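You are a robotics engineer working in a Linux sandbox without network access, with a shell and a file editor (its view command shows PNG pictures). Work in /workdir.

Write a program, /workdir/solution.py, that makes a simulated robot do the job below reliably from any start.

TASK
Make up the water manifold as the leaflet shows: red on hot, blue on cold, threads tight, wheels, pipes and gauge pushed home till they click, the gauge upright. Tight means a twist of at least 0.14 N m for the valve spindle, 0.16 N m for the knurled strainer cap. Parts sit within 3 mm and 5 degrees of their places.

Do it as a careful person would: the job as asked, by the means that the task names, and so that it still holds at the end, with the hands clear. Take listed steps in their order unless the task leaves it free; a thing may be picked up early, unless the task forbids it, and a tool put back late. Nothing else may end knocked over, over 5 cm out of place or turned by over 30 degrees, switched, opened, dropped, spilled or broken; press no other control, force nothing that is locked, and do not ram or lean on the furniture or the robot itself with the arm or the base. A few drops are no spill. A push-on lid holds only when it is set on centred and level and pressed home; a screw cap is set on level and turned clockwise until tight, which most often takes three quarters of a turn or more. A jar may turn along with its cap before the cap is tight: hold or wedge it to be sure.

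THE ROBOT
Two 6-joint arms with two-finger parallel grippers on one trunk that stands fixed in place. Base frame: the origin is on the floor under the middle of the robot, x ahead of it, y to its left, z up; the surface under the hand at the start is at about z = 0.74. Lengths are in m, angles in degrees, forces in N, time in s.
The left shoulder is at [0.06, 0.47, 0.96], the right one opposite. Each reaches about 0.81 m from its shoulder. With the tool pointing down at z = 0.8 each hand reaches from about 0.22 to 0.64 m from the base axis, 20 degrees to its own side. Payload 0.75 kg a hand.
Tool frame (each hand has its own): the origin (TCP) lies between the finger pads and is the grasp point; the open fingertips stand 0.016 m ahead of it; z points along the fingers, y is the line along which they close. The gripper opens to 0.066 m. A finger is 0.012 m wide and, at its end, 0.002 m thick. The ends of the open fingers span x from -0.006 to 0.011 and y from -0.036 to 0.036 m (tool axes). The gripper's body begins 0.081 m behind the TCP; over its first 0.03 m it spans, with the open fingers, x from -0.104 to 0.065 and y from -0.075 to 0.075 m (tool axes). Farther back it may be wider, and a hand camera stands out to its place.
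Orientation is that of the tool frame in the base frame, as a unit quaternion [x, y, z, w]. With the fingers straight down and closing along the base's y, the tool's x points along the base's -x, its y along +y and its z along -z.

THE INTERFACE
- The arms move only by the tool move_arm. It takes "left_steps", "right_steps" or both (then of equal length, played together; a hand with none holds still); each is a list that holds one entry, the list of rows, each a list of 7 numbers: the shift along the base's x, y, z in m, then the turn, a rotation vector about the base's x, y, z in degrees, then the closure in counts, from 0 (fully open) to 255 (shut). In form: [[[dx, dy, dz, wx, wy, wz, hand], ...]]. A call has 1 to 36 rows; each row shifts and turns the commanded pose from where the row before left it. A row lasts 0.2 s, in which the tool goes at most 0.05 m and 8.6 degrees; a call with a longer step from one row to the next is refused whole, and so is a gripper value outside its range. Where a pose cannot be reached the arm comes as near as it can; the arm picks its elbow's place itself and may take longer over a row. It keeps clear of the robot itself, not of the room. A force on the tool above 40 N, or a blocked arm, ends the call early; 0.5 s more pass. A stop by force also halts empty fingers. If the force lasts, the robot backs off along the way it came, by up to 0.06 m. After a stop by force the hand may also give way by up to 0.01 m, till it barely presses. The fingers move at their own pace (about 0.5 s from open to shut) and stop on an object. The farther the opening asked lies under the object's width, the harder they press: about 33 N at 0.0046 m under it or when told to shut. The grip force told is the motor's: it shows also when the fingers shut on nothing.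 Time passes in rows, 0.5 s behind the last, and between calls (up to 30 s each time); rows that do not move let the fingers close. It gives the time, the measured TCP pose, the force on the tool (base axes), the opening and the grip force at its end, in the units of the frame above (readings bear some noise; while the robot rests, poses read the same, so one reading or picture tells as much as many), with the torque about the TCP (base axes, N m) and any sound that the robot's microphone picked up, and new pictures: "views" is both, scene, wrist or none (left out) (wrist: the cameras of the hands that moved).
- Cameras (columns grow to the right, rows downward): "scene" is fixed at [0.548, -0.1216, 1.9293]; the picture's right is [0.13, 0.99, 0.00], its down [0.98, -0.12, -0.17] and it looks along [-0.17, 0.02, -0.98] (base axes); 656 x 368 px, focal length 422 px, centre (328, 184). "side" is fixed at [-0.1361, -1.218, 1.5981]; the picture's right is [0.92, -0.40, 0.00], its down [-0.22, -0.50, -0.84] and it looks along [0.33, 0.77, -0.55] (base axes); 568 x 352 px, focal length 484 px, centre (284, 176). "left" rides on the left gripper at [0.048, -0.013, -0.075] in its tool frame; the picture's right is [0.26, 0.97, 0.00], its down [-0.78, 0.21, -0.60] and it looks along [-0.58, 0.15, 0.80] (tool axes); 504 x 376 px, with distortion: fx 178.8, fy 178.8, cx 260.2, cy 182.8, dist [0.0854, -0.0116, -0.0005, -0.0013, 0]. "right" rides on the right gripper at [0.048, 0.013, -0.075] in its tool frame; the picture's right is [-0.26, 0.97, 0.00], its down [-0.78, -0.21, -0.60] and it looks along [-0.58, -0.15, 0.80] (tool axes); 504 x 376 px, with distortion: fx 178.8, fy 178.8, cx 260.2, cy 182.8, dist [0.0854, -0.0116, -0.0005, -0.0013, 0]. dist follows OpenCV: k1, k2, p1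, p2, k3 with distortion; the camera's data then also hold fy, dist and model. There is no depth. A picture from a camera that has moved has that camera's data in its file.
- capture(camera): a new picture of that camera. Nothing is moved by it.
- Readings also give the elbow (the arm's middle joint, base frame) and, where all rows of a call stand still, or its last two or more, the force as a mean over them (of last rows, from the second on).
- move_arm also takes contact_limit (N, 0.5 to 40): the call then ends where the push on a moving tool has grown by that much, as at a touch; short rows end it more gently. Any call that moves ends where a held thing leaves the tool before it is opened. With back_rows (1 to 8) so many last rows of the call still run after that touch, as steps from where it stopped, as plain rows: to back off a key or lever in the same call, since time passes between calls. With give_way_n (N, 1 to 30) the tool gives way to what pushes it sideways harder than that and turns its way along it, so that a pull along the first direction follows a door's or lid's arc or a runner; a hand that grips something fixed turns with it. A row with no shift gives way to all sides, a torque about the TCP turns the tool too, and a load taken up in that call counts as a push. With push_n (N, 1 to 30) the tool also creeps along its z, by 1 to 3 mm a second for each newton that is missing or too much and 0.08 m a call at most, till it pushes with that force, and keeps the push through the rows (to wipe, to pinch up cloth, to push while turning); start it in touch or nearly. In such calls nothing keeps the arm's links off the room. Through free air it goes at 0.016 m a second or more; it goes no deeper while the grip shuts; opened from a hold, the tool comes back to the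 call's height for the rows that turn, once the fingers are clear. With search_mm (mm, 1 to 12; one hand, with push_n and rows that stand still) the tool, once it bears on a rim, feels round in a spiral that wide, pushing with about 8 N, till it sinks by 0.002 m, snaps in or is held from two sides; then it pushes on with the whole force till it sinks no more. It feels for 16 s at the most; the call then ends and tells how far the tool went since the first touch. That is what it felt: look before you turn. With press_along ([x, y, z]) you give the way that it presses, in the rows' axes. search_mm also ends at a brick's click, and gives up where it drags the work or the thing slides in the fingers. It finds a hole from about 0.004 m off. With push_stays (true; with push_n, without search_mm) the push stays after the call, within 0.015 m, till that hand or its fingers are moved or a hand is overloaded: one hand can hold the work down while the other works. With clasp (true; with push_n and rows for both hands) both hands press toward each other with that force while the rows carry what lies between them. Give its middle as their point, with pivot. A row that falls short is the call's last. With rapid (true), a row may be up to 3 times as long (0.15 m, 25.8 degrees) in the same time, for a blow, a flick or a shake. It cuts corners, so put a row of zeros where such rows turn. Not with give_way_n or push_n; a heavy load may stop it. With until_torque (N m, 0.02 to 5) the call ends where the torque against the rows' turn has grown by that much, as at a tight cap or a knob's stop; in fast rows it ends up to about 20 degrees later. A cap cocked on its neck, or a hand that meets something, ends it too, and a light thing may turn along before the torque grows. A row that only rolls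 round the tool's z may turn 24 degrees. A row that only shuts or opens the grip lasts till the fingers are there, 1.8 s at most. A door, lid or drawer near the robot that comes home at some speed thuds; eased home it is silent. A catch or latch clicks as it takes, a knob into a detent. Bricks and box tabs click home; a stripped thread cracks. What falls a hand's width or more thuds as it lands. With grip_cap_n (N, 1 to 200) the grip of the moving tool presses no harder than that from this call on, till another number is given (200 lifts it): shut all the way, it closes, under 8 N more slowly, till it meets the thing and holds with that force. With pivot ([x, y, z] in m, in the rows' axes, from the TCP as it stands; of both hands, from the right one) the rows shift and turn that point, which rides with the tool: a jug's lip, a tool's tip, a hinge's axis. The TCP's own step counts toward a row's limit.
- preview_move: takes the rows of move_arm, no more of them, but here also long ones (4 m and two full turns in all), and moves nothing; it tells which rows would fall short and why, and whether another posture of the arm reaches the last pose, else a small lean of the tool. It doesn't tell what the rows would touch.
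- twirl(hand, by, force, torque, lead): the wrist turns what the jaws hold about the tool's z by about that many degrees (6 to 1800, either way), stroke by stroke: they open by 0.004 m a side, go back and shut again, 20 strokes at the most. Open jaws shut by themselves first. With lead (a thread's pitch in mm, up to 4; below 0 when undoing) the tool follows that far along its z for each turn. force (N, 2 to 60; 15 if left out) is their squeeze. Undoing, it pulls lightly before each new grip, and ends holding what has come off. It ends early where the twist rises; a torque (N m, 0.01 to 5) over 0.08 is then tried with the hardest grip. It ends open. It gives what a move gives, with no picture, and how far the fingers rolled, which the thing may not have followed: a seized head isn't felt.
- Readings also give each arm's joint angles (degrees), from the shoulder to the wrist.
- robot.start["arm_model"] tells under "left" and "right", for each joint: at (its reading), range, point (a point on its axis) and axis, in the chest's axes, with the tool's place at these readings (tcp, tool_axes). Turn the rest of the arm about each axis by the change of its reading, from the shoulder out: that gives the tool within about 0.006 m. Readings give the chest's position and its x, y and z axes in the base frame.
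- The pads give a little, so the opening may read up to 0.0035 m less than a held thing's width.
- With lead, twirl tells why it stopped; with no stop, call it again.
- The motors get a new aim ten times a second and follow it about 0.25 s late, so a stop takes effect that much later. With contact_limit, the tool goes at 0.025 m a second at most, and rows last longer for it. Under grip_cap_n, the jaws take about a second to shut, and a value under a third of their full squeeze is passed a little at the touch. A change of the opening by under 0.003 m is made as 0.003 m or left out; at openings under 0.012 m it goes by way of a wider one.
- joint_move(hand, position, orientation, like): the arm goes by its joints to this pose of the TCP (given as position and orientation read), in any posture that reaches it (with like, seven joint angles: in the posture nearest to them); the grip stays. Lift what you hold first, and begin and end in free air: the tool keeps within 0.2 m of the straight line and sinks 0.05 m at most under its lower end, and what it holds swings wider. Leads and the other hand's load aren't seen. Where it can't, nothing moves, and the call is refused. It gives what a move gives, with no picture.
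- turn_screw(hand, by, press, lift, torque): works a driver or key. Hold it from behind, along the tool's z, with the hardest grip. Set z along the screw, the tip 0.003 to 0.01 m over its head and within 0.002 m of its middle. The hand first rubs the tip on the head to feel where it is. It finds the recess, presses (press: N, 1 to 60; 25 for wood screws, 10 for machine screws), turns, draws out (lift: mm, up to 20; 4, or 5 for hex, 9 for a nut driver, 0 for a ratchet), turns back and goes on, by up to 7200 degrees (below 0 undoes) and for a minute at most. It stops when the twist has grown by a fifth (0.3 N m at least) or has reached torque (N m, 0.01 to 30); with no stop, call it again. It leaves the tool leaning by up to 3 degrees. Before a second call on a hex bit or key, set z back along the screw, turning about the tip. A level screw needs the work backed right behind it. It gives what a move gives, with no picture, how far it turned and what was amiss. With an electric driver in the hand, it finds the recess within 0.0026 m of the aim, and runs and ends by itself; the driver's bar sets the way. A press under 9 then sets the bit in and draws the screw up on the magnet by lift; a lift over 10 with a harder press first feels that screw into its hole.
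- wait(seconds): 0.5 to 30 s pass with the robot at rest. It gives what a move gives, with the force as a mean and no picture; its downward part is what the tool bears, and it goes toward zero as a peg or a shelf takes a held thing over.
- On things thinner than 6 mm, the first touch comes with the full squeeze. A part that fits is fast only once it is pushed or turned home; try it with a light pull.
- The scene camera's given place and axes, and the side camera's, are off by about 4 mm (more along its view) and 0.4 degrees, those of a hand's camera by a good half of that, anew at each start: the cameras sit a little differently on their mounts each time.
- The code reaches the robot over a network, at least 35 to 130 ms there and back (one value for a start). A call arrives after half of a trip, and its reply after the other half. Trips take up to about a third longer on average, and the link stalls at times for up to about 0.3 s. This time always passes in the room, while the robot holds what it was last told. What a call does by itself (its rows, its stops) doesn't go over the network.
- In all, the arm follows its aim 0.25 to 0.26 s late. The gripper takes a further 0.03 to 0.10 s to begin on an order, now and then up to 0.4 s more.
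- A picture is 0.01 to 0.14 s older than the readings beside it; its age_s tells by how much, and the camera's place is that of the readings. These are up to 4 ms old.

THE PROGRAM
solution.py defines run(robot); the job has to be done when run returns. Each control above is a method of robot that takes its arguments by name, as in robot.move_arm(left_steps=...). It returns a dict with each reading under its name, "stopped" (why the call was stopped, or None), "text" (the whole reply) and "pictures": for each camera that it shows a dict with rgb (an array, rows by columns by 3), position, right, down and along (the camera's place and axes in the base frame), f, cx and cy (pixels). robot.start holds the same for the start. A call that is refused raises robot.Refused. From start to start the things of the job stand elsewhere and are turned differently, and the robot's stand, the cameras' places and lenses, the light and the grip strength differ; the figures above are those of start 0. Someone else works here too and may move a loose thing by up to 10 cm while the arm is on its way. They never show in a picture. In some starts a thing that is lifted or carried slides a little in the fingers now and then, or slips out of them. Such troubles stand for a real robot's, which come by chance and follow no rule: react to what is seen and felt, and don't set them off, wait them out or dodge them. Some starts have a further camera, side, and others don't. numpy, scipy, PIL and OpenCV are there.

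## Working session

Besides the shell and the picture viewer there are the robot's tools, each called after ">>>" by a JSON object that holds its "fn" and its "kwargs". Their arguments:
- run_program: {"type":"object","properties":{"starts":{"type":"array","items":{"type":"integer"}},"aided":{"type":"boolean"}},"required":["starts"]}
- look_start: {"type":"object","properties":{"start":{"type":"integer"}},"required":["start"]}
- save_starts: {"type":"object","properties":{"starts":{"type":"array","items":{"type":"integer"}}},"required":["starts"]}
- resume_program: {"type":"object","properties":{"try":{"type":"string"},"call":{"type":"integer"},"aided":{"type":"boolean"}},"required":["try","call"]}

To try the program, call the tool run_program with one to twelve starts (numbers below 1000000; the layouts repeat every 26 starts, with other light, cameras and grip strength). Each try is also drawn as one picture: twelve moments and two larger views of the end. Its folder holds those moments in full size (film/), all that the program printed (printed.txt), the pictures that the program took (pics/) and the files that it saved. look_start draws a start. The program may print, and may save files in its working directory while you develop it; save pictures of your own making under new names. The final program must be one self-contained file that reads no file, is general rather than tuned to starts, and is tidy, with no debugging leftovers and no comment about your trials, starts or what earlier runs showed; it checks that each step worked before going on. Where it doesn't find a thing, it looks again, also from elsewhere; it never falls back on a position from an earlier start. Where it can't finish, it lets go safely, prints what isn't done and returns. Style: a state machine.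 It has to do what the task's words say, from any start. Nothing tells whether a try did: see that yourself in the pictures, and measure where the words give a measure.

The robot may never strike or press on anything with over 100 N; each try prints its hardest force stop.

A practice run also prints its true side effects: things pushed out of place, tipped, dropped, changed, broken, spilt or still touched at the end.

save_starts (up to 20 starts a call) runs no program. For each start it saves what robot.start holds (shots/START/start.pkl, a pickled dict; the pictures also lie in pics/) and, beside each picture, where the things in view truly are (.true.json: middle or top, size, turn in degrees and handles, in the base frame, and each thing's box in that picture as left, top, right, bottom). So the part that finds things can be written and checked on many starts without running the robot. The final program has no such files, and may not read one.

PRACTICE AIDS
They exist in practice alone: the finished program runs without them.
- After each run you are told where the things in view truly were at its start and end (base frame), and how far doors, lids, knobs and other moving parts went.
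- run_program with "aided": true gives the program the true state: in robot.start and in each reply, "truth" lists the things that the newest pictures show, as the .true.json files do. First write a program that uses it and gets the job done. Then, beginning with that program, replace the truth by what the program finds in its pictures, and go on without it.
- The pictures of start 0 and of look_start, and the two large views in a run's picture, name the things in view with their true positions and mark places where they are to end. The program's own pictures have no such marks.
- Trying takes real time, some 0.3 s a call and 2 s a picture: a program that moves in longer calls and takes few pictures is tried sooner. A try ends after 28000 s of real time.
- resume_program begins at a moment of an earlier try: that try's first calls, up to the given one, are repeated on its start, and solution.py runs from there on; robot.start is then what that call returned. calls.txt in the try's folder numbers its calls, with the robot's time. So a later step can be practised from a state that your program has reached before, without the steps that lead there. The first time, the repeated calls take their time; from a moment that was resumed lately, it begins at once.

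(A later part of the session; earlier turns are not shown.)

```bash
cd /workdir; cat src/m7_plan.py
```

```text
# ---------------------------------------------------------------- planning

HAND_CAMERA = np.array([48, 0, -75]) * MM
CLEAR_SIGHT = unit([-0.3, 0, 1])
LEAST_SLACK = np.array([0, -2]) * MM
STAGE = np.array([0.34, 0, TABLE_Z])
STAND = Shape([Solid(0, 830, rectangle(-200, 205, -620, 620))] + [Solid(0, 1000, 75, (60, y, 0)) for y in (-470, 470)],
              500)


class Terrain:
    """The height of whatever stands on the bench, grown by several margins to tell clearances quickly.

    shunned: tool poses at which a grip has failed.
    """

    CELL, LOW, SIZE = 2 * MM, np.array([0.0, -0.9]), np.array([500, 900])
    MARGINS = np.array([0, 2, 4, 8, 14, 24], np.float32) * MM

    def __init__(self, things, shunned=()):
        self.shunned = shunned
        top = np.full(self.SIZE, TABLE_Z, np.float32)
        for shape, pose in things + [(STAND, Pose())]:
            for solid, planes in zip(shape.solids, shape.planes):
                self.add(top, pose.apply(solid.corners()), planes[:, :3] @ pose.R.T, planes[:, 3], pose.p)
        self.levels = np.stack([cv2.dilate(top, disc(round(m / self.CELL))) for m in self.MARGINS], -1)

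    def cells(self, points):
        return np.clip(np.round((points[..., :2] - self.LOW) / self.CELL).astype(int), 0, self.SIZE - 1)

    def add(self, top, corners, normals, offsets, origin):
        (i0, j0), (i1, j1) = self.cells(corners.min(0)), self.cells(corners.max(0)) + 1
        places = self.LOW + lattice(np.arange(i0, i1), np.arange(j0, j1)) * self.CELL
        slope = np.where(np.abs(normals[:, 2]) < 1e-6, 1e-6, normals[:, 2])
        z = (offsets + 0.4 * MM + normals @ origin - places @ normals[:, :2].T) / slope
        roof, floor = z[:, slope > 0].min(1), z[:, slope < 0].max(1)
        patch = top[i0:i1, j0:j1]
        np.maximum(patch, np.where(roof > floor, roof, 0).reshape(patch.shape), out=patch, casting='unsafe')

    def clearance(self, points):
        cells = self.cells(points)
        above = points[..., 2:].astype(np.float32) - self.levels[cells[..., 0], cells[..., 1]]
        return np.minimum(above, self.MARGINS).max(-1)

    def slack(self, tools, opening, every=1):
        """How much more room than they need the fingertips have, and the rest of the hand."""
        points, need = (a[::every] for a in hand_points(opening))
        spare = self.clearance(tools.apply(points)) - need
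        tips = points[:, 2] > -8 * MM
        return spare[..., tips].min(-1), spare[..., ~tips].min(-1)


def strain(q):
    """The cost of a posture: a straight elbow or wrist and joints near their ends make the arm imprecise."""
    q = np.degrees(q)
    room = (np.minimum(q - np.degrees(JOINT_MIN), np.degrees(JOINT_MAX) - q) * [1, 3, 1, 1, 1, 1]).min(-1)
    cost = sum(np.maximum(short, 0) ** 2 for short in (
        (58 - q[..., 2]) / 13, (26 - np.abs(q[..., 4])) / 7, (14 - room) / 4,
        (np.abs(q[..., 4]) - 85) / 10, (np.abs(q[..., 3]) - 100) / 50, (q[..., 2] - 150) / 8))
    bad = np.isnan(cost) | (q[..., 2] < 28) | (np.abs(q[..., 4]) < 9) | (room < 6)
    return np.where(bad, np.inf, cost)


def reach_cost(side, sweeps):
    """For each row of tool poses: the strain of going through them, and the posture to begin in."""
    q = postures(side, sweeps)
    jump = np.abs(np.diff(q, axis=-3)).max((-3, -1), initial=0)
    cost = np.where(jump < 45 * DEG, strain(q).max(-2), np.inf)
    return cost.min(-1), np.where(cost[..., :1] <= cost[..., 1:], q[..., 0, 0, :], q[..., 0, 1, :])


def room_cost(terrain, sweeps, opening):
    """For each row of tool poses: the cost of how near the hand comes to things."""
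    spare = np.ones((2, len(sweeps.p)))
    for every, step in lattice([11, 1], np.arange(sweeps.p.shape[1])[::-1]):
        free = np.flatnonzero((spare > LEAST_SLACK[:, None]).all(0))
        for k in np.array_split(free, len(free) // (300 * every) + 1):
            spare[:, k] = np.minimum(spare[:, k], terrain.slack(sweeps[k, step], opening, every))
    tips, rest = np.maximum(spare, LEAST_SLACK[:, None])
    cost = 2 * np.exp(-tips / (2 * MM)) + 6 * np.exp(-rest / (5 * MM)) + 12 * (rest < 0)
    return np.where((spare > LEAST_SLACK[:, None]).all(0), cost, np.inf)


def sweep_cost(side, sweeps, terrain, opening):
    cost, q = reach_cost(side, sweeps)
    possible = np.isfinite(cost)
    cost[possible] += room_cost(terrain, sweeps[possible], opening)
    return cost, q


def slant_cost(tools):
    """The cost of a hand that leans far, or has one finger lower than the other."""
    lean, tilt = angle_between(tools.axis, -Z) / DEG, np.arcsin(np.minimum(np.abs(tools.R[..., 2, 1]), 1)) / DEG
    return np.where((lean < 72) & (tilt < 51), (np.maximum(lean - 35, 0) / 20) ** 2 + (tilt / 25) ** 2, np.inf)


def way_back(tools):
    """The way up that keeps a gripped thing midway between the fingers."""
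    across = tools.R[..., 1]
    return unit(Z - across * across[..., 2:])


def approach(tools):
    """The way down to each tool pose: from where the camera has a good view, just above it, and there."""
    up = way_back(tools)
    return stack([tools.shifted(0.035 * (up - tools.axis)), tools.shifted(0.025 * up), tools], tools.p.ndim - 1)


def widened(width, margin):
    return min(width + margin, MAX_OPENING)


class Choice:
    """A planned use of one arm: its cost, the posture to begin in, and what else belongs to it."""

    def __init__(self, cost=np.inf, side=None, q=None, **details):
        self.cost, self.side, self.q = float(cost), side, q
        self.__dict__.update(details)

    def __bool__(self):
        return bool(np.isfinite(self.cost))


def cheapest(choices):
    return min(choices, key=lambda choice: choice.cost, default=Choice())


def free_grips(part, skewed):
    """Grips from all round that serve to move a part; a skewed one turns it square as the fingers shut."""
    steps = (6, 3, 9) if skewed else (15, 10, 90)
    azimuth, lean, roll = np.radians(lattice(*map(range, (0, 0, 0), (360, 61, 360), steps))).T
    axes = part.pose.R.T @ tool_axes(azimuth, lean)
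    axes = axes @ rot_z(heading(axes[:, 2]) + roll)
    for waist in part.kind.waists:
        skew = np.abs(np.degrees(angle_between(axes[..., 1], Z)) % 180 - 90)
        skew = 90 - skew if waist.endwise else skew
        k = (skew < (21 if skewed else 6)) & (angle_between(axes[..., 2], -Z) <= waist.lean)
        if k.any():
            yield waist.grips(axes[k], (skew[k] / 12) ** 2)


def squared(place):
    """Where a part at this place between the fingers ends up when they shut on it."""
    axis = place.axis
    return place.turned(shortest_turn(axis, axis * ([1, 0, 1] if abs(axis[1]) < 0.7 else Y)), pad_point(6))


def gripping(part, grips):
    """The tool poses for these grips, a little higher where the fingertips would graze what the part lies on."""
    tools = part.pose @ grips.grasps
    ends = lattice(FINGER[0, 1:3], np.array([-0.5, 0.5]) * (grips.width + 16 * MM), FINGER[:1, 0])
    height = tools.apply(ends)[..., 2].min(-1) - part.pose.apply(part.kind.shape.corners)[:, 2].min()
    return tools.shifted(way_back(tools) * np.clip(3.5 * MM - height, 0, 2.5 * MM)[:, None])


def plan_picks(side, part, grips, terrain, onward=0.0, count=1):
    """The best few of these grips on the part, each with the opening to come in with."""
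    tools = gripping(part, grips)
    grasps, sweeps = part.pose.inv() @ tools, approach(tools)
    cost, q = reach_cost(side, sweeps)
    cost += slant_cost(tools) + grips.costs
    for tool in terrain.shunned:
        cost += 8 * np.exp(-((tools.R - tool.R) ** 2).sum((1, 2)) / 0.4 - ((tools.p - tool.p) ** 2).sum(1) / 0.04 ** 2)
    room, openings = np.full(len(cost), np.inf), np.zeros(len(cost))
    for margin, extra in ((18 * MM, 0), (10 * MM, 2)):
        k = np.flatnonzero(np.isfinite(cost + onward) & (room > 2 + extra))
        tried = room_cost(terrain, sweeps[k], widened(grips.width, margin)) + extra
        openings[k[tried < room[k]]] = widened(grips.width, margin)
        room[k] = np.minimum(room[k], tried)
    own, total = cost + room, cost + room + onward
    return [Choice(total[k], side, q[k], own=own[k], part=part, grasp=grasps[k], width=grips.width, opening=openings[k])
            for k in np.argsort(total)[:count] if np.isfinite(total[k])]


def seating_costs(side, job, manifold, terrain, grasps):
    """For each grip and each spin of the part: the cost of taking it into its seat, and the posture above it."""
    kind = job.kind
    depths = np.array([-0.03, 0, kind.home if kind.fixing == 'click' else kind.entry + 2 * MM])
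    sweeps = manifold @ job.at(depths, SPINS[:, None]) @ grasps[:, None, None]
    flat = Pose(sweeps.p.reshape(-1, 3, 3), sweeps.R.reshape(-1, 3, 3, 3))
    cost, q = sweep_cost(side, flat, terrain, widened(kind.waist.width, 12 * MM))
    return (cost + slant_cost(flat[:, 0])).reshape(-1, len(SPINS)), q.reshape(-1, len(SPINS), 6)


def spin_costs(kind):
    askew = np.abs(wrap(SPINS - DIAL_UPRIGHT))
    return (2 * (askew > 0.01) + askew) * (kind is GAUGES)


def fitting_costs(side, job, manifold, terrain):
    """The cost of fitting the part with each of the grips that serve for that."""
    n = len(SPINS)
    table = seating_costs(side, job, manifold, terrain, job.kind.grips.grasps[::n])[0]
    return 1.5 * (table[:, (np.arange(n)[:, None] + np.arange(n)) % n] + spin_costs(job.kind)).min(2).ravel()


def plan_direct(part, terrain, fitting):
    """The best grip that takes a part from where it lies into its seat."""
    best = cheapest(pick for side in SIDES for pick in plan_picks(side, part, part.kind.grips, terrain, fitting[side]))
    best.direct = True
    return best


def bare_radius(terrain, spots, most, height):
    """How far round each spot on the table nothing stands that high."""
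    rings = np.arange(0, most, 5 * MM)
    around = spots[:, None, None] + np.array([raised(polygon(32, r), height) for r in rings])
    return np.minimum.accumulate(terrain.clearance(around).min(2) > 0, axis=1).sum(1) * 5 * MM


def levelled(place):
    """The same place, with the round part spun so that it can be laid on its side with both fingers level."""
    up = unit(np.cross(place.axis, np.cross(-Z - 0.01 * X, place.axis)))
    return Pose(place.p, np.c_[np.cross(up, place.axis), up, place.axis])


class Staging:
    """Ways to lay a part on a free spot within both arms' reach, and the cost of fitting it from there."""

    def __init__(self, kind, terrain, fitting, tumbled):
        self.kind, self.terrain, self.fitting, self.tumbled = kind, terrain, fitting, tumbled
        self.rests = kind.rests if tumbled else kind.rests[:1]
        spots = self.free_spots(6)
        rest, spot, spin = lattice(range(len(self.rests)), range(len(spots)), range(len(SPINS))).T
        self.poses = stack([kind.resting(self.rests[i], spots[j], SPINS[k]) for i, j, k in zip(rest, spot, spin)])
        onward = np.full(len(spot), 40.0)
        for side in SIDES:
            k = np.flatnonzero(np.isfinite(fitting[side]))
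            tools = self.poses[:, None] @ kind.grips.grasps[k]
            cost = reach_cost(side, tools[:, :, None])[0] + slant_cost(tools) + kind.grips.costs[k] + fitting[side][k]
            onward = np.minimum(onward, cost.min(1, initial=np.inf))
        self.onward = onward + 0.2 * spot

    def free_spots(self, count):
        spots, chosen = STAGE + lattice(np.arange(-0.04, 0.12, 0.02), np.arange(-0.24, 0.25, 0.02), [0]), []
        size = np.linalg.norm(self.kind.shape.corners - self.kind.shape.middle, axis=1).max()
        rank = np.linalg.norm(spots - STAGE, axis=1) - 8 * bare_radius(self.terrain, spots, size + 0.05, 1 * MM)
        for _ in range(count):
            chosen.append(spots[rank.argmin()])
            rank[np.linalg.norm(spots - chosen[-1], axis=1) < 0.05] += 0.2
        return chosen

    def promise(self, grips):
        """For each grip on a tumbled part: about what it costs to go on from it, by how far the hand must lean."""
        slant = angle_between(grips.grasps.axis, Z)[:, None] + np.radians([tilt for tilt, _ in self.rests])
        return (slant_cost(Pose(R=rot_y(slant))) + self.onward.reshape(len(self.rests), -1).min(1)).min(1)

    def tools(self, place, tip=0):
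        """For each way to lay the part that is held at this place in the fingers, the tool's pose."""
        spun = levelled(place) if self.tumbled else place
        tools = self.poses @ spun.turned(rot_y(tip * DEG), pad_point()).inv()
        lowest = (tools @ place).apply(self.kind.shape.corners)[..., 2].min(1)
        return tools.shifted(Z * (TABLE_Z + (1.5 + abs(tip) / 15) * MM - lowest)[:, None])

    def estimate(self, side, place):
        tools = self.tools(place)
        return (reach_cost(side, tools[:, None])[0] + slant_cost(tools) + self.onward).min()

    def plan(self, side, place, width, tip=0):
        """The best way to lay it. With tip, it is let go that many degrees off its rest, to fall the rest."""
        tools, choices = self.tools(place, tip), []
        cost, q = sweep_cost(side, approach(tools), self.terrain, widened(width, 12 * MM))
        cost += slant_cost(tools) + (tip / 8) ** 2
        for k in np.argsort(cost + self.onward)[:5]:
            if np.isfinite(cost[k]):
                fetch = plan_direct(Part(self.kind, self.poses[k], 1, True), self.terrain, self.fitting)
                choices.append(Choice(cost[k] + min(40, fetch.cost), side, q[k], pose=self.poses[k],
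                                      let_go=(tools[k] @ place).shifted(-Z * 1.5 * MM)))
        return cheapest(choices)


def plan_relay(part, terrain, later, fitting, skewed):
    """The best grip that takes a part from where it lies to a pose from which it can be fitted later."""
    staging, picks = Staging(part.kind, later, fitting, is_tumbled(part.kind, part.pose)), []
    for grips in free_grips(part, skewed):
        promise = staging.promise(grips) if staging.tumbled else 0.0
        picks += [pick for side in SIDES for pick in plan_picks(side, part, grips, terrain, promise, 40)]
    picks.sort(key=lambda pick: pick.own + staging.estimate(pick.side, squared(pick.grasp.inv())))
    best = Choice()
    for k, pick in enumerate(picks[:12]):
        if k < 3 or not best:
            pick.cost = pick.own + staging.plan(pick.side, squared(pick.grasp.inv()), pick.width).cost + 3
            best = cheapest([best, pick])
    best.direct = False
    return best


def ease(part, terrain):
    """How much room the hand has to spare in its best grip on the part; below zero where none fits."""
    best = -40 * MM
    for grips in free_grips(part, False):
        tools = gripping(part, grips)
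        for side in SIDES:
            k = np.isfinite(reach_cost(side, tools[:, None])[0] + slant_cost(tools))
            if k.any():
                tips, rest = terrain.slack(tools[k], widened(grips.width, 12 * MM), 3)
                best = max(best, np.minimum(4 * tips, rest).max() - grips.costs.min() * MM)
    return best


def shoves(part, terrain):
    """Ways to shove a low part along, the best first: the point touched, the move and where the part should end."""
    skin = part.pose.apply(np.vstack([solid.corners(4) for solid in part.kind.shape.solids]))
    middle, foot, lying = part.middle, skin[:, 2].min(), abs(part.pose.axis[2]) < 0.7
    if part.pose.axis[2] > 0.9 and skin[:, 2].max() - foot > 42 * MM:
        return []
    footprint = raised(polygon(12, part.kind.waist.width / 2), foot - middle[2])
    grounded, options = terrain.clearance(middle + footprint).min(), []
    for angle, aside, length in lattice(SPINS, np.array([0, -6, 6, -12, 12][:1 + 4 * lying]) * MM, [0.022, 0.045]):
        way, across = rot_z(angle).T[:2]
        band = skin[np.abs((skin - middle) @ across - aside) < 7.5 * MM]
        lever = way * ((middle - band) @ way).max(initial=0) - across * aside
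        slant = wrap(heading(lever) - angle)
        turn = 2 * np.arctan(np.tan(slant / 2) * np.exp(length * norm(lever) / (lever @ lever + 0.012 ** 2))) - slant
        end = Part(part.kind, part.pose.turned(rot_z(turn), middle - lever).shifted(way * length), 1.0, False)
        track = np.linspace(middle, end.middle, 5)[:, None] + footprint
        if len(band) and abs(turn) < 60 * DEG and terrain.clearance(track).min() > grounded - 1 * MM:
            spot = np.r_[end.middle[:2], TABLE_Z]
            away = min(norm(spot - shoulder) for shoulder in SHOULDER.values())
            likely = [end.pose.turned(rot_z(a * DEG), end.middle) for a in ((-20, 20) if lying else (0,))]
            merit = np.mean([min(ease(Part(part.kind, pose, 1.0, False), terrain), 10 * MM) for pose in likely])
            merit += 0.3 * (bare_radius(terrain, spot[None], 0.07, 0.01)[0] - away)
            options.append(Choice(-merit / MM, touch=np.r_[(middle - lever)[:2], foot], move=way * length, end=end))
    return sorted(options, key=lambda option: option.cost)


def plan_shove(side, place, options, terrain, crowded):
    """The best of these shoves for a pipe that is held as a stick, at this place in the fingers.

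    terrain is the bench without the part to be shoved, crowded the bench with it.
    """
    azimuth, lean, spin = np.radians(lattice(range(0, 360, 30), range(0, 31, 10), range(0, 360, 15))).T
    axes = rot_z(azimuth) @ rot_y(lean) @ rot_z(spin - azimuth)
    body, best = np.vstack([solid.corners(6) for solid in PIPE.solids]) + Z * 3 * MM, Choice()
    for option in options:
        head_start = option.cost - options[0].cost
        if head_start > best.cost:
            break
        way = unit(option.move)
        start = Pose(option.touch + Z * 14 * MM - way * 16 * MM, axes) @ Pose(-Z * 6 * MM)
        move = option.move + way * 8 * MM
        sticks = stack([start.shifted(shift) for shift in (Z * 0.035, 0, move / 2, move)], 1)
        room = np.minimum(crowded.clearance(sticks[:, :2].apply(body)), terrain.clearance(sticks[:, 2:].apply(body)))
        room = room.min((1, 2))
        k = np.flatnonzero(room > 1.9 * MM)
        cost, q = sweep_cost(side, sticks[k] @ place.inv(), crowded, 20 * MM)
        cost += head_start + 10 * np.exp(-room[k] / (3 * MM)) + (lean[k] / (20 * DEG)) ** 2
        best = cheapest([best] + [Choice(cost[i], side, q[i], start=start[k[i]], move=move, end=option.end)
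                                  for i in np.argsort(cost)[:1]])
    return best


def stick_costs(bench, part):
    """For each arm and each grip on a pipe: the cost of shoving the part with it."""
    terrain, crowded = bench.terrain(part), bench.terrain()
    grasps, options = PIPES['red'].grips.grasps, shoves(part, terrain)
    lean = angle_between(grasps.axis, -Z) / DEG
    return {side: np.where(lean < 68, (lean - 55) / 5, np.inf)
            + plan_shove(side, grasps[lean.argmin()].inv(), options, terrain, crowded).cost for side in SIDES}


def plan_fetch(bench, parts, fitting, direct=True):
    """Which of the parts to take and how: straight to its use if that is easy, else first to a better place."""
    places = [(part, bench.terrain(part)) for part in parts]
    choices = [plan_direct(part, terrain, fitting) for part, terrain in places if direct and not must_be_righted(part)]
    for skewed, limit in ((False, 9), (True, 20)):
        if cheapest(choices).cost > limit:
            choices += [plan_relay(part, terrain, bench.forecast(part.kind, part), fitting, skewed)
                        for part, terrain in places]
    return cheapest(choices)


def must_be_righted(part):
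    """A gauge is stood up before it is fitted, so that its dial can be read."""
    return part.kind is GAUGES and is_tumbled(GAUGES, part.pose)


def pick_cost(part, terrain):
    return cheapest(pick for grips in free_grips(part, False) for side in SIDES
                    for pick in plan_picks(side, part, grips, terrain)).cost


def gets_shut_in(bench, part):
    """Whether the parts that are fitted before this one will stand in the way of taking it."""
    x, y, _ = bench.manifold.local(part.middle) / MM
    if x < (-190 if part.kind.shape is PIPE else -90) or not -460 < y < 120:
        return False
    later = pick_cost(part, bench.forecast(part.kind, part))
    return later > 12 or later > pick_cost(part, bench.terrain(part)) + 4


def stroke_tools(centre, azimuths, lean, roll):
    axes = tool_axes(azimuths, lean, roll)
    return Pose(centre - axes @ pad_point(), axes)


def plan_strokes(centre, width, terrain, spans):
    """The best arc for turning what stands upright at the centre; spans are clockwise, in degrees."""
    lean, roll, start = np.radians(lattice(range(0, 61, 5), (0, 180), range(0, 360, 10))).T
    choices = []
    for side in SIDES:
        for span in spans:
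            along = np.radians(np.linspace(0, span, int(abs(span) / 20) + 2))
            arcs = stroke_tools(centre, start[:, None] - along, lean[:, None], roll[:, None])
            for margin, extra in ((20 * MM, 0), (13 * MM, 2)):
                cost, q = sweep_cost(side, arcs, terrain, widened(width, margin))
                cost += extra + 2 * (lean / (45 * DEG)) ** 2 + 0.3 * roll + 3 * (1 - span / spans[0])
                k = cost.argmin()
                choices.append(Choice(cost[k], side, q[k], lean=lean[k], roll=roll[k], start=start[k],
                                      span=span * DEG, opening=widened(width, margin)))
    return cheapest(choices)


def aimed(targets, axes, distances):
    """Tool poses whose camera sees the targets just past the fingertips."""
    return Pose(targets - (axes @ (HAND_CAMERA + distances[:, None] * CLEAR_SIGHT)[..., None])[..., 0], axes)


def plan_view(target, slant, terrain, handicaps, used, load):
    """A posture that shows the target from near, at about this slant from above, and not from a used place.

    handicaps: for each arm that may serve, what it costs to use it. load: points of what the hand carries.
    """
    tries = lattice(np.radians(range(0, 360, 15)), np.radians([5, 20, 35, 50, 62]), np.radians([0, 90, 180, 270]),
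                    [0.15, 0.18, 0.22])
    tools = aimed(target, tool_axes(*tries.T[:3]), tries[:, 3])
    eyes = tools.apply(HAND_CAMERA[None])[:, 0]
    sight = target + unit(eyes - target)[:, None] * np.arange(0.03, 0.14, 0.005)[:, None]
    taste = ((angle_between(eyes - target, Z) / DEG - slant) / 15) ** 2 + 25 * tries[:, 3]
    taste += 6 * np.exp(-np.maximum(terrain.clearance(sight).min(1), -10 * MM) / (8 * MM))
    taste[terrain.clearance(tools.apply(load)).min(1, initial=1) < 20 * MM] = np.inf
    for eye in used:
        taste += 8 * np.exp(-(np.linalg.norm(eyes - eye, axis=1) / 0.08) ** 2)
    choices = []
    for side, handicap in handicaps.items():
        cost, q = reach_cost(side, tools[:, None])
        near = np.argsort(cost + taste)[:200]
        cost = (cost + taste)[near] + room_cost(terrain, tools[near, None].shifted(-Z * 0.015), MAX_OPENING)
        choices.append(Choice(cost.min() + handicap, side, q[near[cost.argmin()]]))
    return cheapest(choices)


def calibration_postures(side, manifold, terrain, count):
    """Postures as unlike each other as can be that all show the manifold; the first is the plainest."""
    tries = lattice(np.arange(-330, 1, 55) * MM, np.radians(range(-80, 81, 20)), np.radians([10, 25, 40, 55]),
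                    np.radians(range(-120, 181, 60)), [0.17, 0.21])
    tools = aimed(manifold.apply(tries[:, :1] * Y + Z * 0.06), tool_axes(*tries.T[1:4]), tries[:, 4])
    cost, q = reach_cost(side, tools[:, None])
    safe = (cost < 3) & (tools.p[:, 2] > TABLE_Z + 0.125) & (tools.p[:, 0] < manifold.p[0] + 0.02)
    safe[safe] = np.isfinite(room_cost(terrain, tools[safe, None].shifted(-Z * 0.035), MAX_OPENING))
    tries, q, cost = tries[safe], q[safe], cost[safe]
    oddness = 10 * np.abs(tries[:, 0] + 0.165) + np.abs(tries[:, 3]) - 10 * tries[:, 4] + cost + np.abs(q[:, 3])
    chosen = [oddness.argmin()]
    while len(chosen) < count:
        apart = np.linalg.norm((q[:, None] - q[chosen]) * [2, 2, 2, 1, 1.5, 0.5], axis=2).min(1)
        chosen.append((apart - 0.1 * cost).argmax())
    return list(q[chosen])


def parking(side):
    return inverse(side, Pose([0.22, 1.1 * SHOULDER[side][1], 1.03], tool_axes(0, 10 * DEG)), np.zeros(6))


def route(side, start, goal, terrain, opening, load):
    """Stations from one posture to another between which the hand and its load (points) keep clear."""
    lift = np.radians([0, -7, 4, 0, 0, 0])
    points, need = hand_points(opening)
    points, need = np.vstack([points[::2], load]), np.r_[need[::2], np.zeros(len(load))]

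    def spare(q):
        return (terrain.clearance(forward(side, q).apply(points)) - need).min(-1)

    ends = spare(np.array([start, goal]))
    best = -np.inf, None
    for up, down in sorted(lattice(range(6), range(6)).tolist(), key=lambda k: sum(k) + 0.1 * abs(k[0] - k[1])):
        stations = [start + up * lift] * bool(up) + [goal + down * lift] * bool(down) + [goal]
        way = np.vstack([np.linspace(a, b, int(np.abs(b - a).max() / (2 * DEG)) + 3)
                         for a, b in zip([start] + stations, stations)])
        places = forward(side, way).p
        eased = [end - 3 * MM + 0.15 * np.linalg.norm(places - p, axis=1) for end, p in zip(ends, places[[0, -1]])]
        margin = (spare(way) - np.minimum(np.minimum(*eased), 18 * MM)).min()
        if margin >= 0:
            return stations
        best = max(best, (margin, stations), key=lambda b: b[0])
    if best[0] < -12 * MM:
        raise Trouble(f'no free way for the {side} arm')
    return best[1]
```

```bash
cd /workdir; cat src/m9_states.py
```

```text
# ---------------------------------------------------------------- the state machine

MOST_EFFORT, MOST_RESCUES, MOST_SHOVES = 20, 10, 30
AWKWARD = 9
TWIST_YIELD = 0.6
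NUDGES = np.array([[0, 0], [0, 0], [1.5, 0], [-1.5, 0], [0, 0], [0, 1.5], [0, -1.5], [3, 0], [-3, 0],
                   [1.5, 1.5], [-1.5, -1.5], [1.5, -1.5], [-1.5, 1.5]]) * MM
SWEEP = lattice([0.33, 0.47, 0.62], np.arange(-0.58, 0.5, 0.15), [TABLE_Z + 0.015])


class Fitter:
    """Each state is a method that does one step, checks it and gives the next state."""

    def __init__(self, robot):
        self.robot, self.hands = robot, Hands(robot)
        self.bench = self.job = self.fitting = self.plan = self.part = self.awkward = self.mouth = self.failed = None
        self.last_place = STAGE
        self.unswept, self.wary = [], False
        self.mishaps = self.shoves = 0
        self.rescues = Counter()

    def run(self):
        state = self.set_up
        while state:
            state = self.step(state)
        undone = [job.name for job in self.bench.jobs if not job.done] if self.bench else ['the manifold was not found']
        print('Not done: ' + ', '.join(undone) if undone else 'The manifold is made up.')

    def step(self, state):
        try:
            return state()
        except (Trouble, self.robot.Refused, ValueError) as trouble:
            print(f'{state.__name__}: {trouble}')
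            self.failed, self.mishaps = state, self.mishaps + 1
            return self.recover if self.mishaps < 40 else self.finish if state != self.finish else None

    # Getting to know the bench

    def set_up(self):
        hands = self.hands
        for arm in hands.arms.values():
            arm.swing(parking(arm.side))
        view = hands.overhead()
        manifold = find_manifold(view)
        if not manifold:
            raise Trouble('the manifold is not in the overhead picture')
        self.bench = hands.bench = Bench(Calibration(hands.arms, manifold))
        self.bench.leaflet = find_leaflet(view, manifold)
        return self.calibrate

    def calibrate(self):
        hands, calibration = self.hands, self.bench.calibration
        for side in SIDES:
            postures_left = calibration_postures(side, calibration.manifold, self.bench.terrain(), 12)
            while postures_left and calibration.seen_count(side) < 7:
                hands.travel(side, postures_left.pop(0), MAX_OPENING)
                calibration.sight(hands.look())
            if calibration.seen_count(side) < 3:
                raise Trouble(f'the {side} camera does not make out the manifold')
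        hands.scene_error = calibration.manifold @ calibration.first.inv()
        return self.survey

    def survey(self):
        """Takes stock from overhead."""
        hands, bench = self.hands, self.bench
        hands.park()
        view = hands.overhead()
        bench.table = bench.table or find_table(view, bench.manifold)
        bench.board = bench.board or find_board(view, bench.manifold)
        bench.note(Search(view, bench).parts(bench.wanted(), 0.15, self.fallen))
        self.unswept = sorted(SWEEP, key=lambda place: norm(place - self.last_place))
        return self.scout

    @property
    def fallen(self):
        """A part that is not found in its usual rest may have tumbled."""
        return self.bench.missing() if self.wary else ()

    def observe(self, view):
        """Brings the loose parts up to date with what a hand's camera shows."""
        bench, search, eye = self.bench, Search(view, self.bench), view.pose.p
        found = search.parts(bench.wanted(), 0.25, self.fallen)
        for part in [part for part in bench.loose if search.plain(part)]:
            if part.sure and not any(seen.kind is part.kind and norm(seen.middle - part.middle) < 12 * MM
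                                     for seen in found):
                bench.loose.remove(part)
            elif not part.sure and all(norm(eye - old) > 0.03 for old in part.looked_from):
                part.looked_from.append(eye)
        bench.note(found)

    def scout(self):
        """Looks closely at the likeliest places, then at all others, till every part is surely found."""
        bench, missing = self.bench, self.bench.missing()
        leads = [part for part in bench.loose if not part.sure
                 and len(part.looked_from) < (part.score > SURE) + 2 * (part.kind in missing)]
        if leads:
            lead = max(leads, key=lambda part: part.score - 0.2 * len(part.looked_from))
            view = self.hands.view_of(lead.middle, 25, lead.looked_from)
            if not view:
                bench.loose.remove(lead)
        elif not self.wary:
            self.wary = True
            return self.survey if missing else self.scout
        elif missing and self.unswept:
            view = self.hands.view_of(self.unswept.pop(0), 20, [])
        else:
            bench.loose = [part for part in bench.loose if part.sure]
            bench.rack = bench.rack or [(CRADLE, Pose([*part.pose.p[:2], TABLE_Z + 14 * MM], part.pose.R))
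                                        for part in bench.loose if part.kind.shape is PIPE]
            return self.choose
        if view:
            self.observe(view)
        return self.scout

    # Fetching a part

    def choose(self):
        """Takes up the leaflet's next step and plans how to fetch a part for it.

        A part that later steps would shut in is fetched first, and laid ready if it is not yet due.
        """
        bench = self.bench
        jobs = [job for step in bench.steps for job in sorted(step, key=lambda job: job.effort // 4)
                if not job.done and job.effort < MOST_EFFORT]
        job = self.job = next((job for job in jobs if not job.after or job.after.done), None)
        if not job:
            return self.finish
        if job.pose:
            return self.inspect
        for kind, first in {later.kind: later for later in reversed(jobs) if not later.pose}.items():
            for part in bench.candidates(kind):
                if self.rescues[kind] < MOST_RESCUES and gets_shut_in(bench, part):
                    self.rescues[kind] += 1
                    if self.plan_for(first, [part]):
                        return self.close_in
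        job.effort += 1
        if self.plan_for(job, bench.candidates(job.kind)):
            return self.close_in
        print(f'choose: no {job.kind.name} can be taken')
        job.effort += 3
        bench.loose = [part for part in bench.loose if part.kind is not job.kind]
        return self.survey

    def plan_for(self, job, parts):
        """Plans to fetch one of the parts for the job or, where all lie awkwardly, a pipe to shove one with."""
        bench, due = self.bench, job is self.job
        if due and job.kind is GAUGES:
            self.orient_gauge()
        self.fitting, self.awkward = self.fitting_costs(job), None
        self.plan = plan_fetch(bench, parts, self.fitting, due)
        if self.plan.cost <= AWKWARD + 6 or self.shoves >= MOST_SHOVES:
            return self.plan
        for part in parts:
            if pick_cost(part, bench.terrain(part)) > AWKWARD:
                pipes = [pipe for kind in PIPES.values() for pipe in bench.candidates(kind) if pipe is not part]
                costs = stick_costs(bench, part)
                plan = plan_fetch(bench, pipes, costs) if min(map(np.min, costs.values())) < 40 else None
                if plan:
                    self.plan, self.fitting, self.awkward = plan, costs, part
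                    break
        return self.plan

    def fitting_costs(self, job):
        terrain = self.bench.terrain()
        return {side: fitting_costs(side, job, self.bench.manifold, terrain) for side in SIDES}

    def orient_gauge(self):
        for part in self.bench.loose:
            used = []
            while part.kind is GAUGES and not is_tumbled(GAUGES, part.pose) and len(used) < 3:
                view = self.hands.view_of(part.pose.apply(Z * 45 * MM), 10, used)
                if not view:
                    break
                seen = Search(view, self.bench).refine(GAUGES, part.pose, 6 * MM, [0])
                dial = read_dial(view, seen.pose) if seen.sure else None
                if dial:
                    part.pose = dial
                if dial or not seen.sure:
                    break

    def close_in(self):
        """Brings the hand over the chosen part and sees that it lies as planned."""
        hands, bench, plan = self.hands, self.bench, self.plan
        planned, self.last_place = plan.part, plan.part.middle
        bench.failed_grips.append(planned.pose @ plan.grasp)
        hands.travel(plan.side, plan.q, plan.opening)
        self.observe(hands.look())
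        self.part = bench.lying_near(planned, 8 * MM)
        if self.part and angle_between(self.part.pose.axis, planned.pose.axis) > 12 * DEG:
            self.part = None
        bench.loose = [part for part in bench.loose if part.sure or part is self.part]
        if not self.part:
            print(f'close_in: the {planned.kind.name} is not where it was')
            return self.survey if bench.missing() else self.choose
        tool = self.as_planned(self.part.pose) @ plan.grasp
        if (bench.terrain(self.part).slack(tool, plan.opening) < LEAST_SLACK - 1.6 * MM).any():
            return self.choose
        hands.arm.go(tool.shifted(way_back(tool) * 0.025))
        return self.pick

    def as_planned(self, pose):
        """The part's pose with the spin about its axis that the plan reckoned with."""
        planned = self.plan.part.pose
        return Pose(pose.p, shortest_turn(planned.axis, pose.axis) @ planned.R)

    def pick(self):
        hands, plan, part = self.hands, self.plan, self.part
        near = Search(hands.look(), self.bench).refine(part.kind, part.pose, 3 * MM, [0], known=True)
        seen = near.pose if near.score > 0.3 else part.pose
        pose = self.as_planned(seen)
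        self.bench.loose.remove(part)
        self.bench.loose.append(Part(part.kind, seen, part.score, False))
        hands.seize(part.kind, seen if len(part.kind.spins) > 1 else pose, pose @ plan.grasp, plan.width)
        hands.rise(0.04)
        hands.check_hold()
        self.bench.loose.pop()
        self.bench.failed_grips.pop()
        if not plan.direct or not hands.held.seen:
            return self.lay
        return self.shove if self.awkward else self.insert

    def shove(self):
        """Shoves the part that lies awkwardly along the bench, with the held pipe as a stick, till it lies well."""
        hands, bench, held = self.hands, self.bench, self.hands.held
        near = [part for part in bench.loose if part.sure and part.kind is self.awkward.kind
                and norm(part.middle - self.awkward.middle) < 0.06]
        cost, part = max(((pick_cost(part, bench.terrain(part)), part) for part in near),
                         key=lambda pair: pair[0], default=(0, None))
        plan = Choice()
        if cost > AWKWARD - 1 and self.shoves < MOST_SHOVES:
            terrain = bench.terrain(part)
            plan = plan_shove(held.arm.side, held.place, shoves(part, terrain), terrain, bench.terrain())
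        self.shoves += 1
        if plan.cost >= cost:
            self.fitting = self.fitting_costs(next(job for job in bench.jobs if job.kind is held.kind and not job.pose))
            return self.lay
        hands.travel(plan.side, plan.q)
        seen = Search(hands.check_hold(), bench).refine(part.kind, part.pose, 6 * MM, [0])
        tool = held.tool_for(plan.start.shifted((seen.middle - part.middle) * (seen.score > 0.4)))
        held.arm.go(tool.shifted(Z * 0.015))
        held.arm.arrive(tool, Z, 2 * MM)
        bench.loose.remove(part)
        bench.loose.append(plan.end)
        way = [plan.move * t for t in np.linspace(0, 1, 13)[1:]] + [0.9 * plan.move + Z * h for h in (0, 0.015, 0.035)]
        held.arm.follow([tool.shifted(shift) for shift in way], gain=0)
        self.awkward, used = plan.end, []
        while len(used) < 3 and part.kind in bench.missing():
            view = hands.view_of(plan.end.middle, 15, used)
            if not view:
                break
            self.observe(view)
        if part.kind not in bench.missing():
            bench.loose = [part for part in bench.loose if part.sure]
        return self.shove

    def lay(self):
        """Sets the held part down where it can be taken with a better grip."""
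        hands, bench, held = self.hands, self.bench, self.hands.held
        kind, plan = held.kind, Choice()
        staging = Staging(kind, bench.forecast(kind), self.fitting, held.tumbled)
        for tip in (0, 8, -8, 20, -20, 40, -40, 70, -70):
            if plan.cost > (tip / 8) ** 2 + 20:
                plan = cheapest([plan, staging.plan(held.arm.side, held.place, held.width, tip)])
        if not plan:
            raise Trouble(f'there is no place to lay the {kind.name}')
        hands.travel(plan.side, plan.q)
        self.observe(hands.check_hold())
        bench.loose = [part for part in bench.loose if part.sure or part.score > SURE]
        if bench.terrain().clearance(plan.pose.apply(kind.shape.corners) + Z * 5 * MM).min() < 0:
            raise Trouble(f'the place for the {kind.name} is taken')
        bench.loose.append(Part(kind, plan.pose, 1.0, False))
        tool = held.tool_for(plan.let_go)
        held.arm.go(tool.shifted(way_back(tool) * 0.015))
        held.arm.arrive(tool.shifted(Z * 2 * MM), Z, 2 * MM)
        held.arm.press([tool] * 2, -1.5 * Z, pad_point())
        hands.release()
        self.last_place = plan.pose.p
        return self.scout

    # Fitting it

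    def insert(self):
        """Brings the held part over its seat and sets it in as deep as it goes without a thread or a click."""
        hands, bench, job, held = self.hands, self.bench, self.job, self.hands.held
        arm, kind = held.arm, job.kind
        cost, q = seating_costs(arm.side, job, bench.manifold, bench.terrain(), held.place.inv()[None])
        cost = cost[0] + spin_costs(kind)
        if not np.isfinite(cost.min()):
            return self.lay
        hands.travel(arm.side, q[0, cost.argmin()])
        for height in (12, 5):
            seat, mouth = hands.align(job)
            arm.go(mouth.shifted(seat.axis * height * MM), step=0.008)
        clicks = arm.clicks
        for nudge in NUDGES:
            hands.offer(job, nudge)
            for harder in (True, False):
                seat, self.mouth = hands.align(job)
                inside = seat.inv() @ held.pose
                depth = -inside.p[2] if norm(inside.p[:2]) < 6 * MM else 0
                job.locked = kind.fixing == 'click' and arm.clicks > clicks
                if job.locked or depth > kind.entry - 2 * MM:
                    job.pose = job.at(depth, heading(inside.R[:, 0]))
                    return self.push if kind.fixing == 'click' else self.let_go
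                if not harder or depth < 3 * MM:
                    break
                hands.sink(self.mouth, seat.axis, kind.entry + 1 * MM, 8, 20)
            arm.go(arm.tool.shifted(seat.axis * (5 * MM - inside.p[2])), step=0.005)
        raise Trouble(f'the {job.name} does not go in')

    def let_go(self):
        self.hands.release()
        return self.screw if self.job.kind.fixing == 'thread' else self.inspect

    def push(self):
        """Presses the part home, till it clicks if it is one that does."""
        hands, job = self.hands, self.job
        clicks, axis = hands.arm.clicks, (self.bench.manifold @ job.seat).axis
        try:
            if not job.locked:
                hands.sink(self.mouth, axis, job.kind.home + 8 * MM, 5, 29 if job.kind.fixing else 14)
        finally:
            job.locked = job.locked or hands.arm.clicks > clicks
        if job.locked:
            job.pose = job.at(job.kind.home, heading((job.seat.inv() @ job.pose).R[:, 0]))
        return self.let_go

    def regrip(self):
        """Takes hold of a part that stands in its seat but is not home."""
        hands, bench, job = self.hands, self.bench, self.job
        part, terrain = Part(job.kind, bench.manifold @ job.pose, 1.0, True), bench.terrain(job)
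        plan = plan_direct(part, terrain, dict.fromkeys(SIDES, 0))
        if not plan:
            raise Trouble(f'there is no room to take hold of the {job.name}')
        hands.travel(plan.side, plan.q, plan.opening)
        manifold = bench.calibration.locate(hands.look(), bench.assembly()[1:])
        pose, seat = manifold @ job.pose, manifold @ job.seat
        tool = pose @ plan.grasp
        hands.arm.go(tool.shifted(way_back(tool) * 0.025))
        hands.seize(job.kind, pose, tool, plan.width)
        self.mouth = hands.arm.tool.shifted(seat.p - pose.p)
        return self.push

    def screw(self):
        """Turns the part stroke by stroke till it has resisted in two grips running."""
        hands, job, kind = self.hands, self.job, self.job.kind
        plan, centre = hands.straddle(job, (180, 120, 60))
        depth = -(job.seat.inv() @ job.pose).p[2]
        turned, resisted = 0.0, 0
        while resisted < 2 and turned < 5 * 2 * np.pi:
            angle, tight = hands.stroke(kind, plan, centre)
            hands.arm.grip(plan.opening)
            turned, resisted = turned + angle, resisted + 1 if tight else 0
            sunk = np.clip(kind.home - depth, 0, PITCH * angle / (2 * np.pi))
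            depth, centre = depth + sunk, centre - Z * sunk
            job.pose = job.at(depth)
            if resisted < 2:
                hands.unwind(plan, centre, angle)
        job.locked = resisted == 2
        hands.rise(0.045)
        return self.inspect

    def twist(self):
        """Turns the gauge in its seat till its dial stands upright."""
        hands, job = self.hands, self.job
        askew = wrap(heading(job.pose.R[:, 0]) - DIAL_UPRIGHT) / DEG
        plan, centre = hands.straddle(job, [np.clip(askew / TWIST_YIELD, -90, 90)])
        arm = hands.arm
        arm.grip(0, grip_cap_n=200)
        angles = np.linspace(0, plan.span, int(abs(plan.span) / (4 * DEG)) + 2)[1:]
        arm.press(list(stroke_tools(centre, plan.start - angles, plan.lean, plan.roll)), -3 * Z, pad_point())
        hands.release()
        return self.inspect

    def inspect(self):
        """Looks whether the part stands home in its seat."""
        hands, bench, job, kind = self.hands, self.bench, self.job, self.job.kind
        job.effort += 2
        used, pose = [], None
        while not pose and len(used) < 3:
            target = (bench.manifold @ job.pose).apply(kind.waist.centre)
            view = hands.view_of(target, 25 if kind is GAUGES else 55, used)
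            if not view:
                break
            manifold = bench.calibration.locate(view, bench.assembly()[1:])
            others = [(shape, manifold @ bench.manifold.inv() @ at) for shape, at in bench.assembly(job)]
            fit = find_seated(view, job, manifold, others)
            if fit.score > 0.4:
                pose = read_dial(view, fit.pose) if kind is GAUGES else fit.pose
        if not pose:
            print(f'inspect: the {job.name} is not in its seat')
            job.pose, job.locked = None, False
            return self.survey
        inside = (manifold @ job.seat).inv() @ pose
        depth, spin = -inside.p[2], heading(inside.R[:, 0])
        job.pose = job.at(depth, spin)
        if job.effort >= MOST_EFFORT:
            return self.choose
        if (kind.fixing and not job.locked) or depth < kind.home - (5 if kind.shape is PIPE else 3) * MM:
            job.locked = False
            return self.screw if kind.fixing == 'thread' else self.regrip
        if kind is GAUGES and abs(wrap(spin - DIAL_UPRIGHT)) > 2.5 * DEG:
            return self.twist
        job.pose, job.done = job.at(kind.home, spin), True
        print(f'{job.name}: done')
        return self.choose

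    # When a step fails, and at the end

    def recover(self):
        """Gets the hand free after a failed step and decides where to take the work up again."""
        hands, job, held = self.hands, self.job, self.hands.held
        if not self.bench:
            return self.set_up
        if held and not held.gone and not job.pose and held.troubles < 4:
            held.troubles += 1
            seat = self.bench.manifold @ job.seat
            inside = seat.local(held.pose.p)
            if norm(inside[:2]) < 8 * MM and inside[2] < 10 * MM:
                hands.arm.go(hands.arm.tool.shifted(seat.axis * (15 * MM - inside[2])), step=0.005)
            else:
                hands.rise(0.02)
            return self.insert if self.failed == self.insert and held.troubles == 1 else self.lay
        if hands.arm:
            self.last_place = hands.arm.tool.p
            hands.release()
        if min(map(self.bench.calibration.seen_count, SIDES)) < 3:
            return self.calibrate
        return self.inspect if job and job.pose and not job.done else self.survey

    def finish(self):
        if self.hands.held:
            self.hands.release()
        self.hands.park()


def run(robot):
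    Fitter(robot).run()
```

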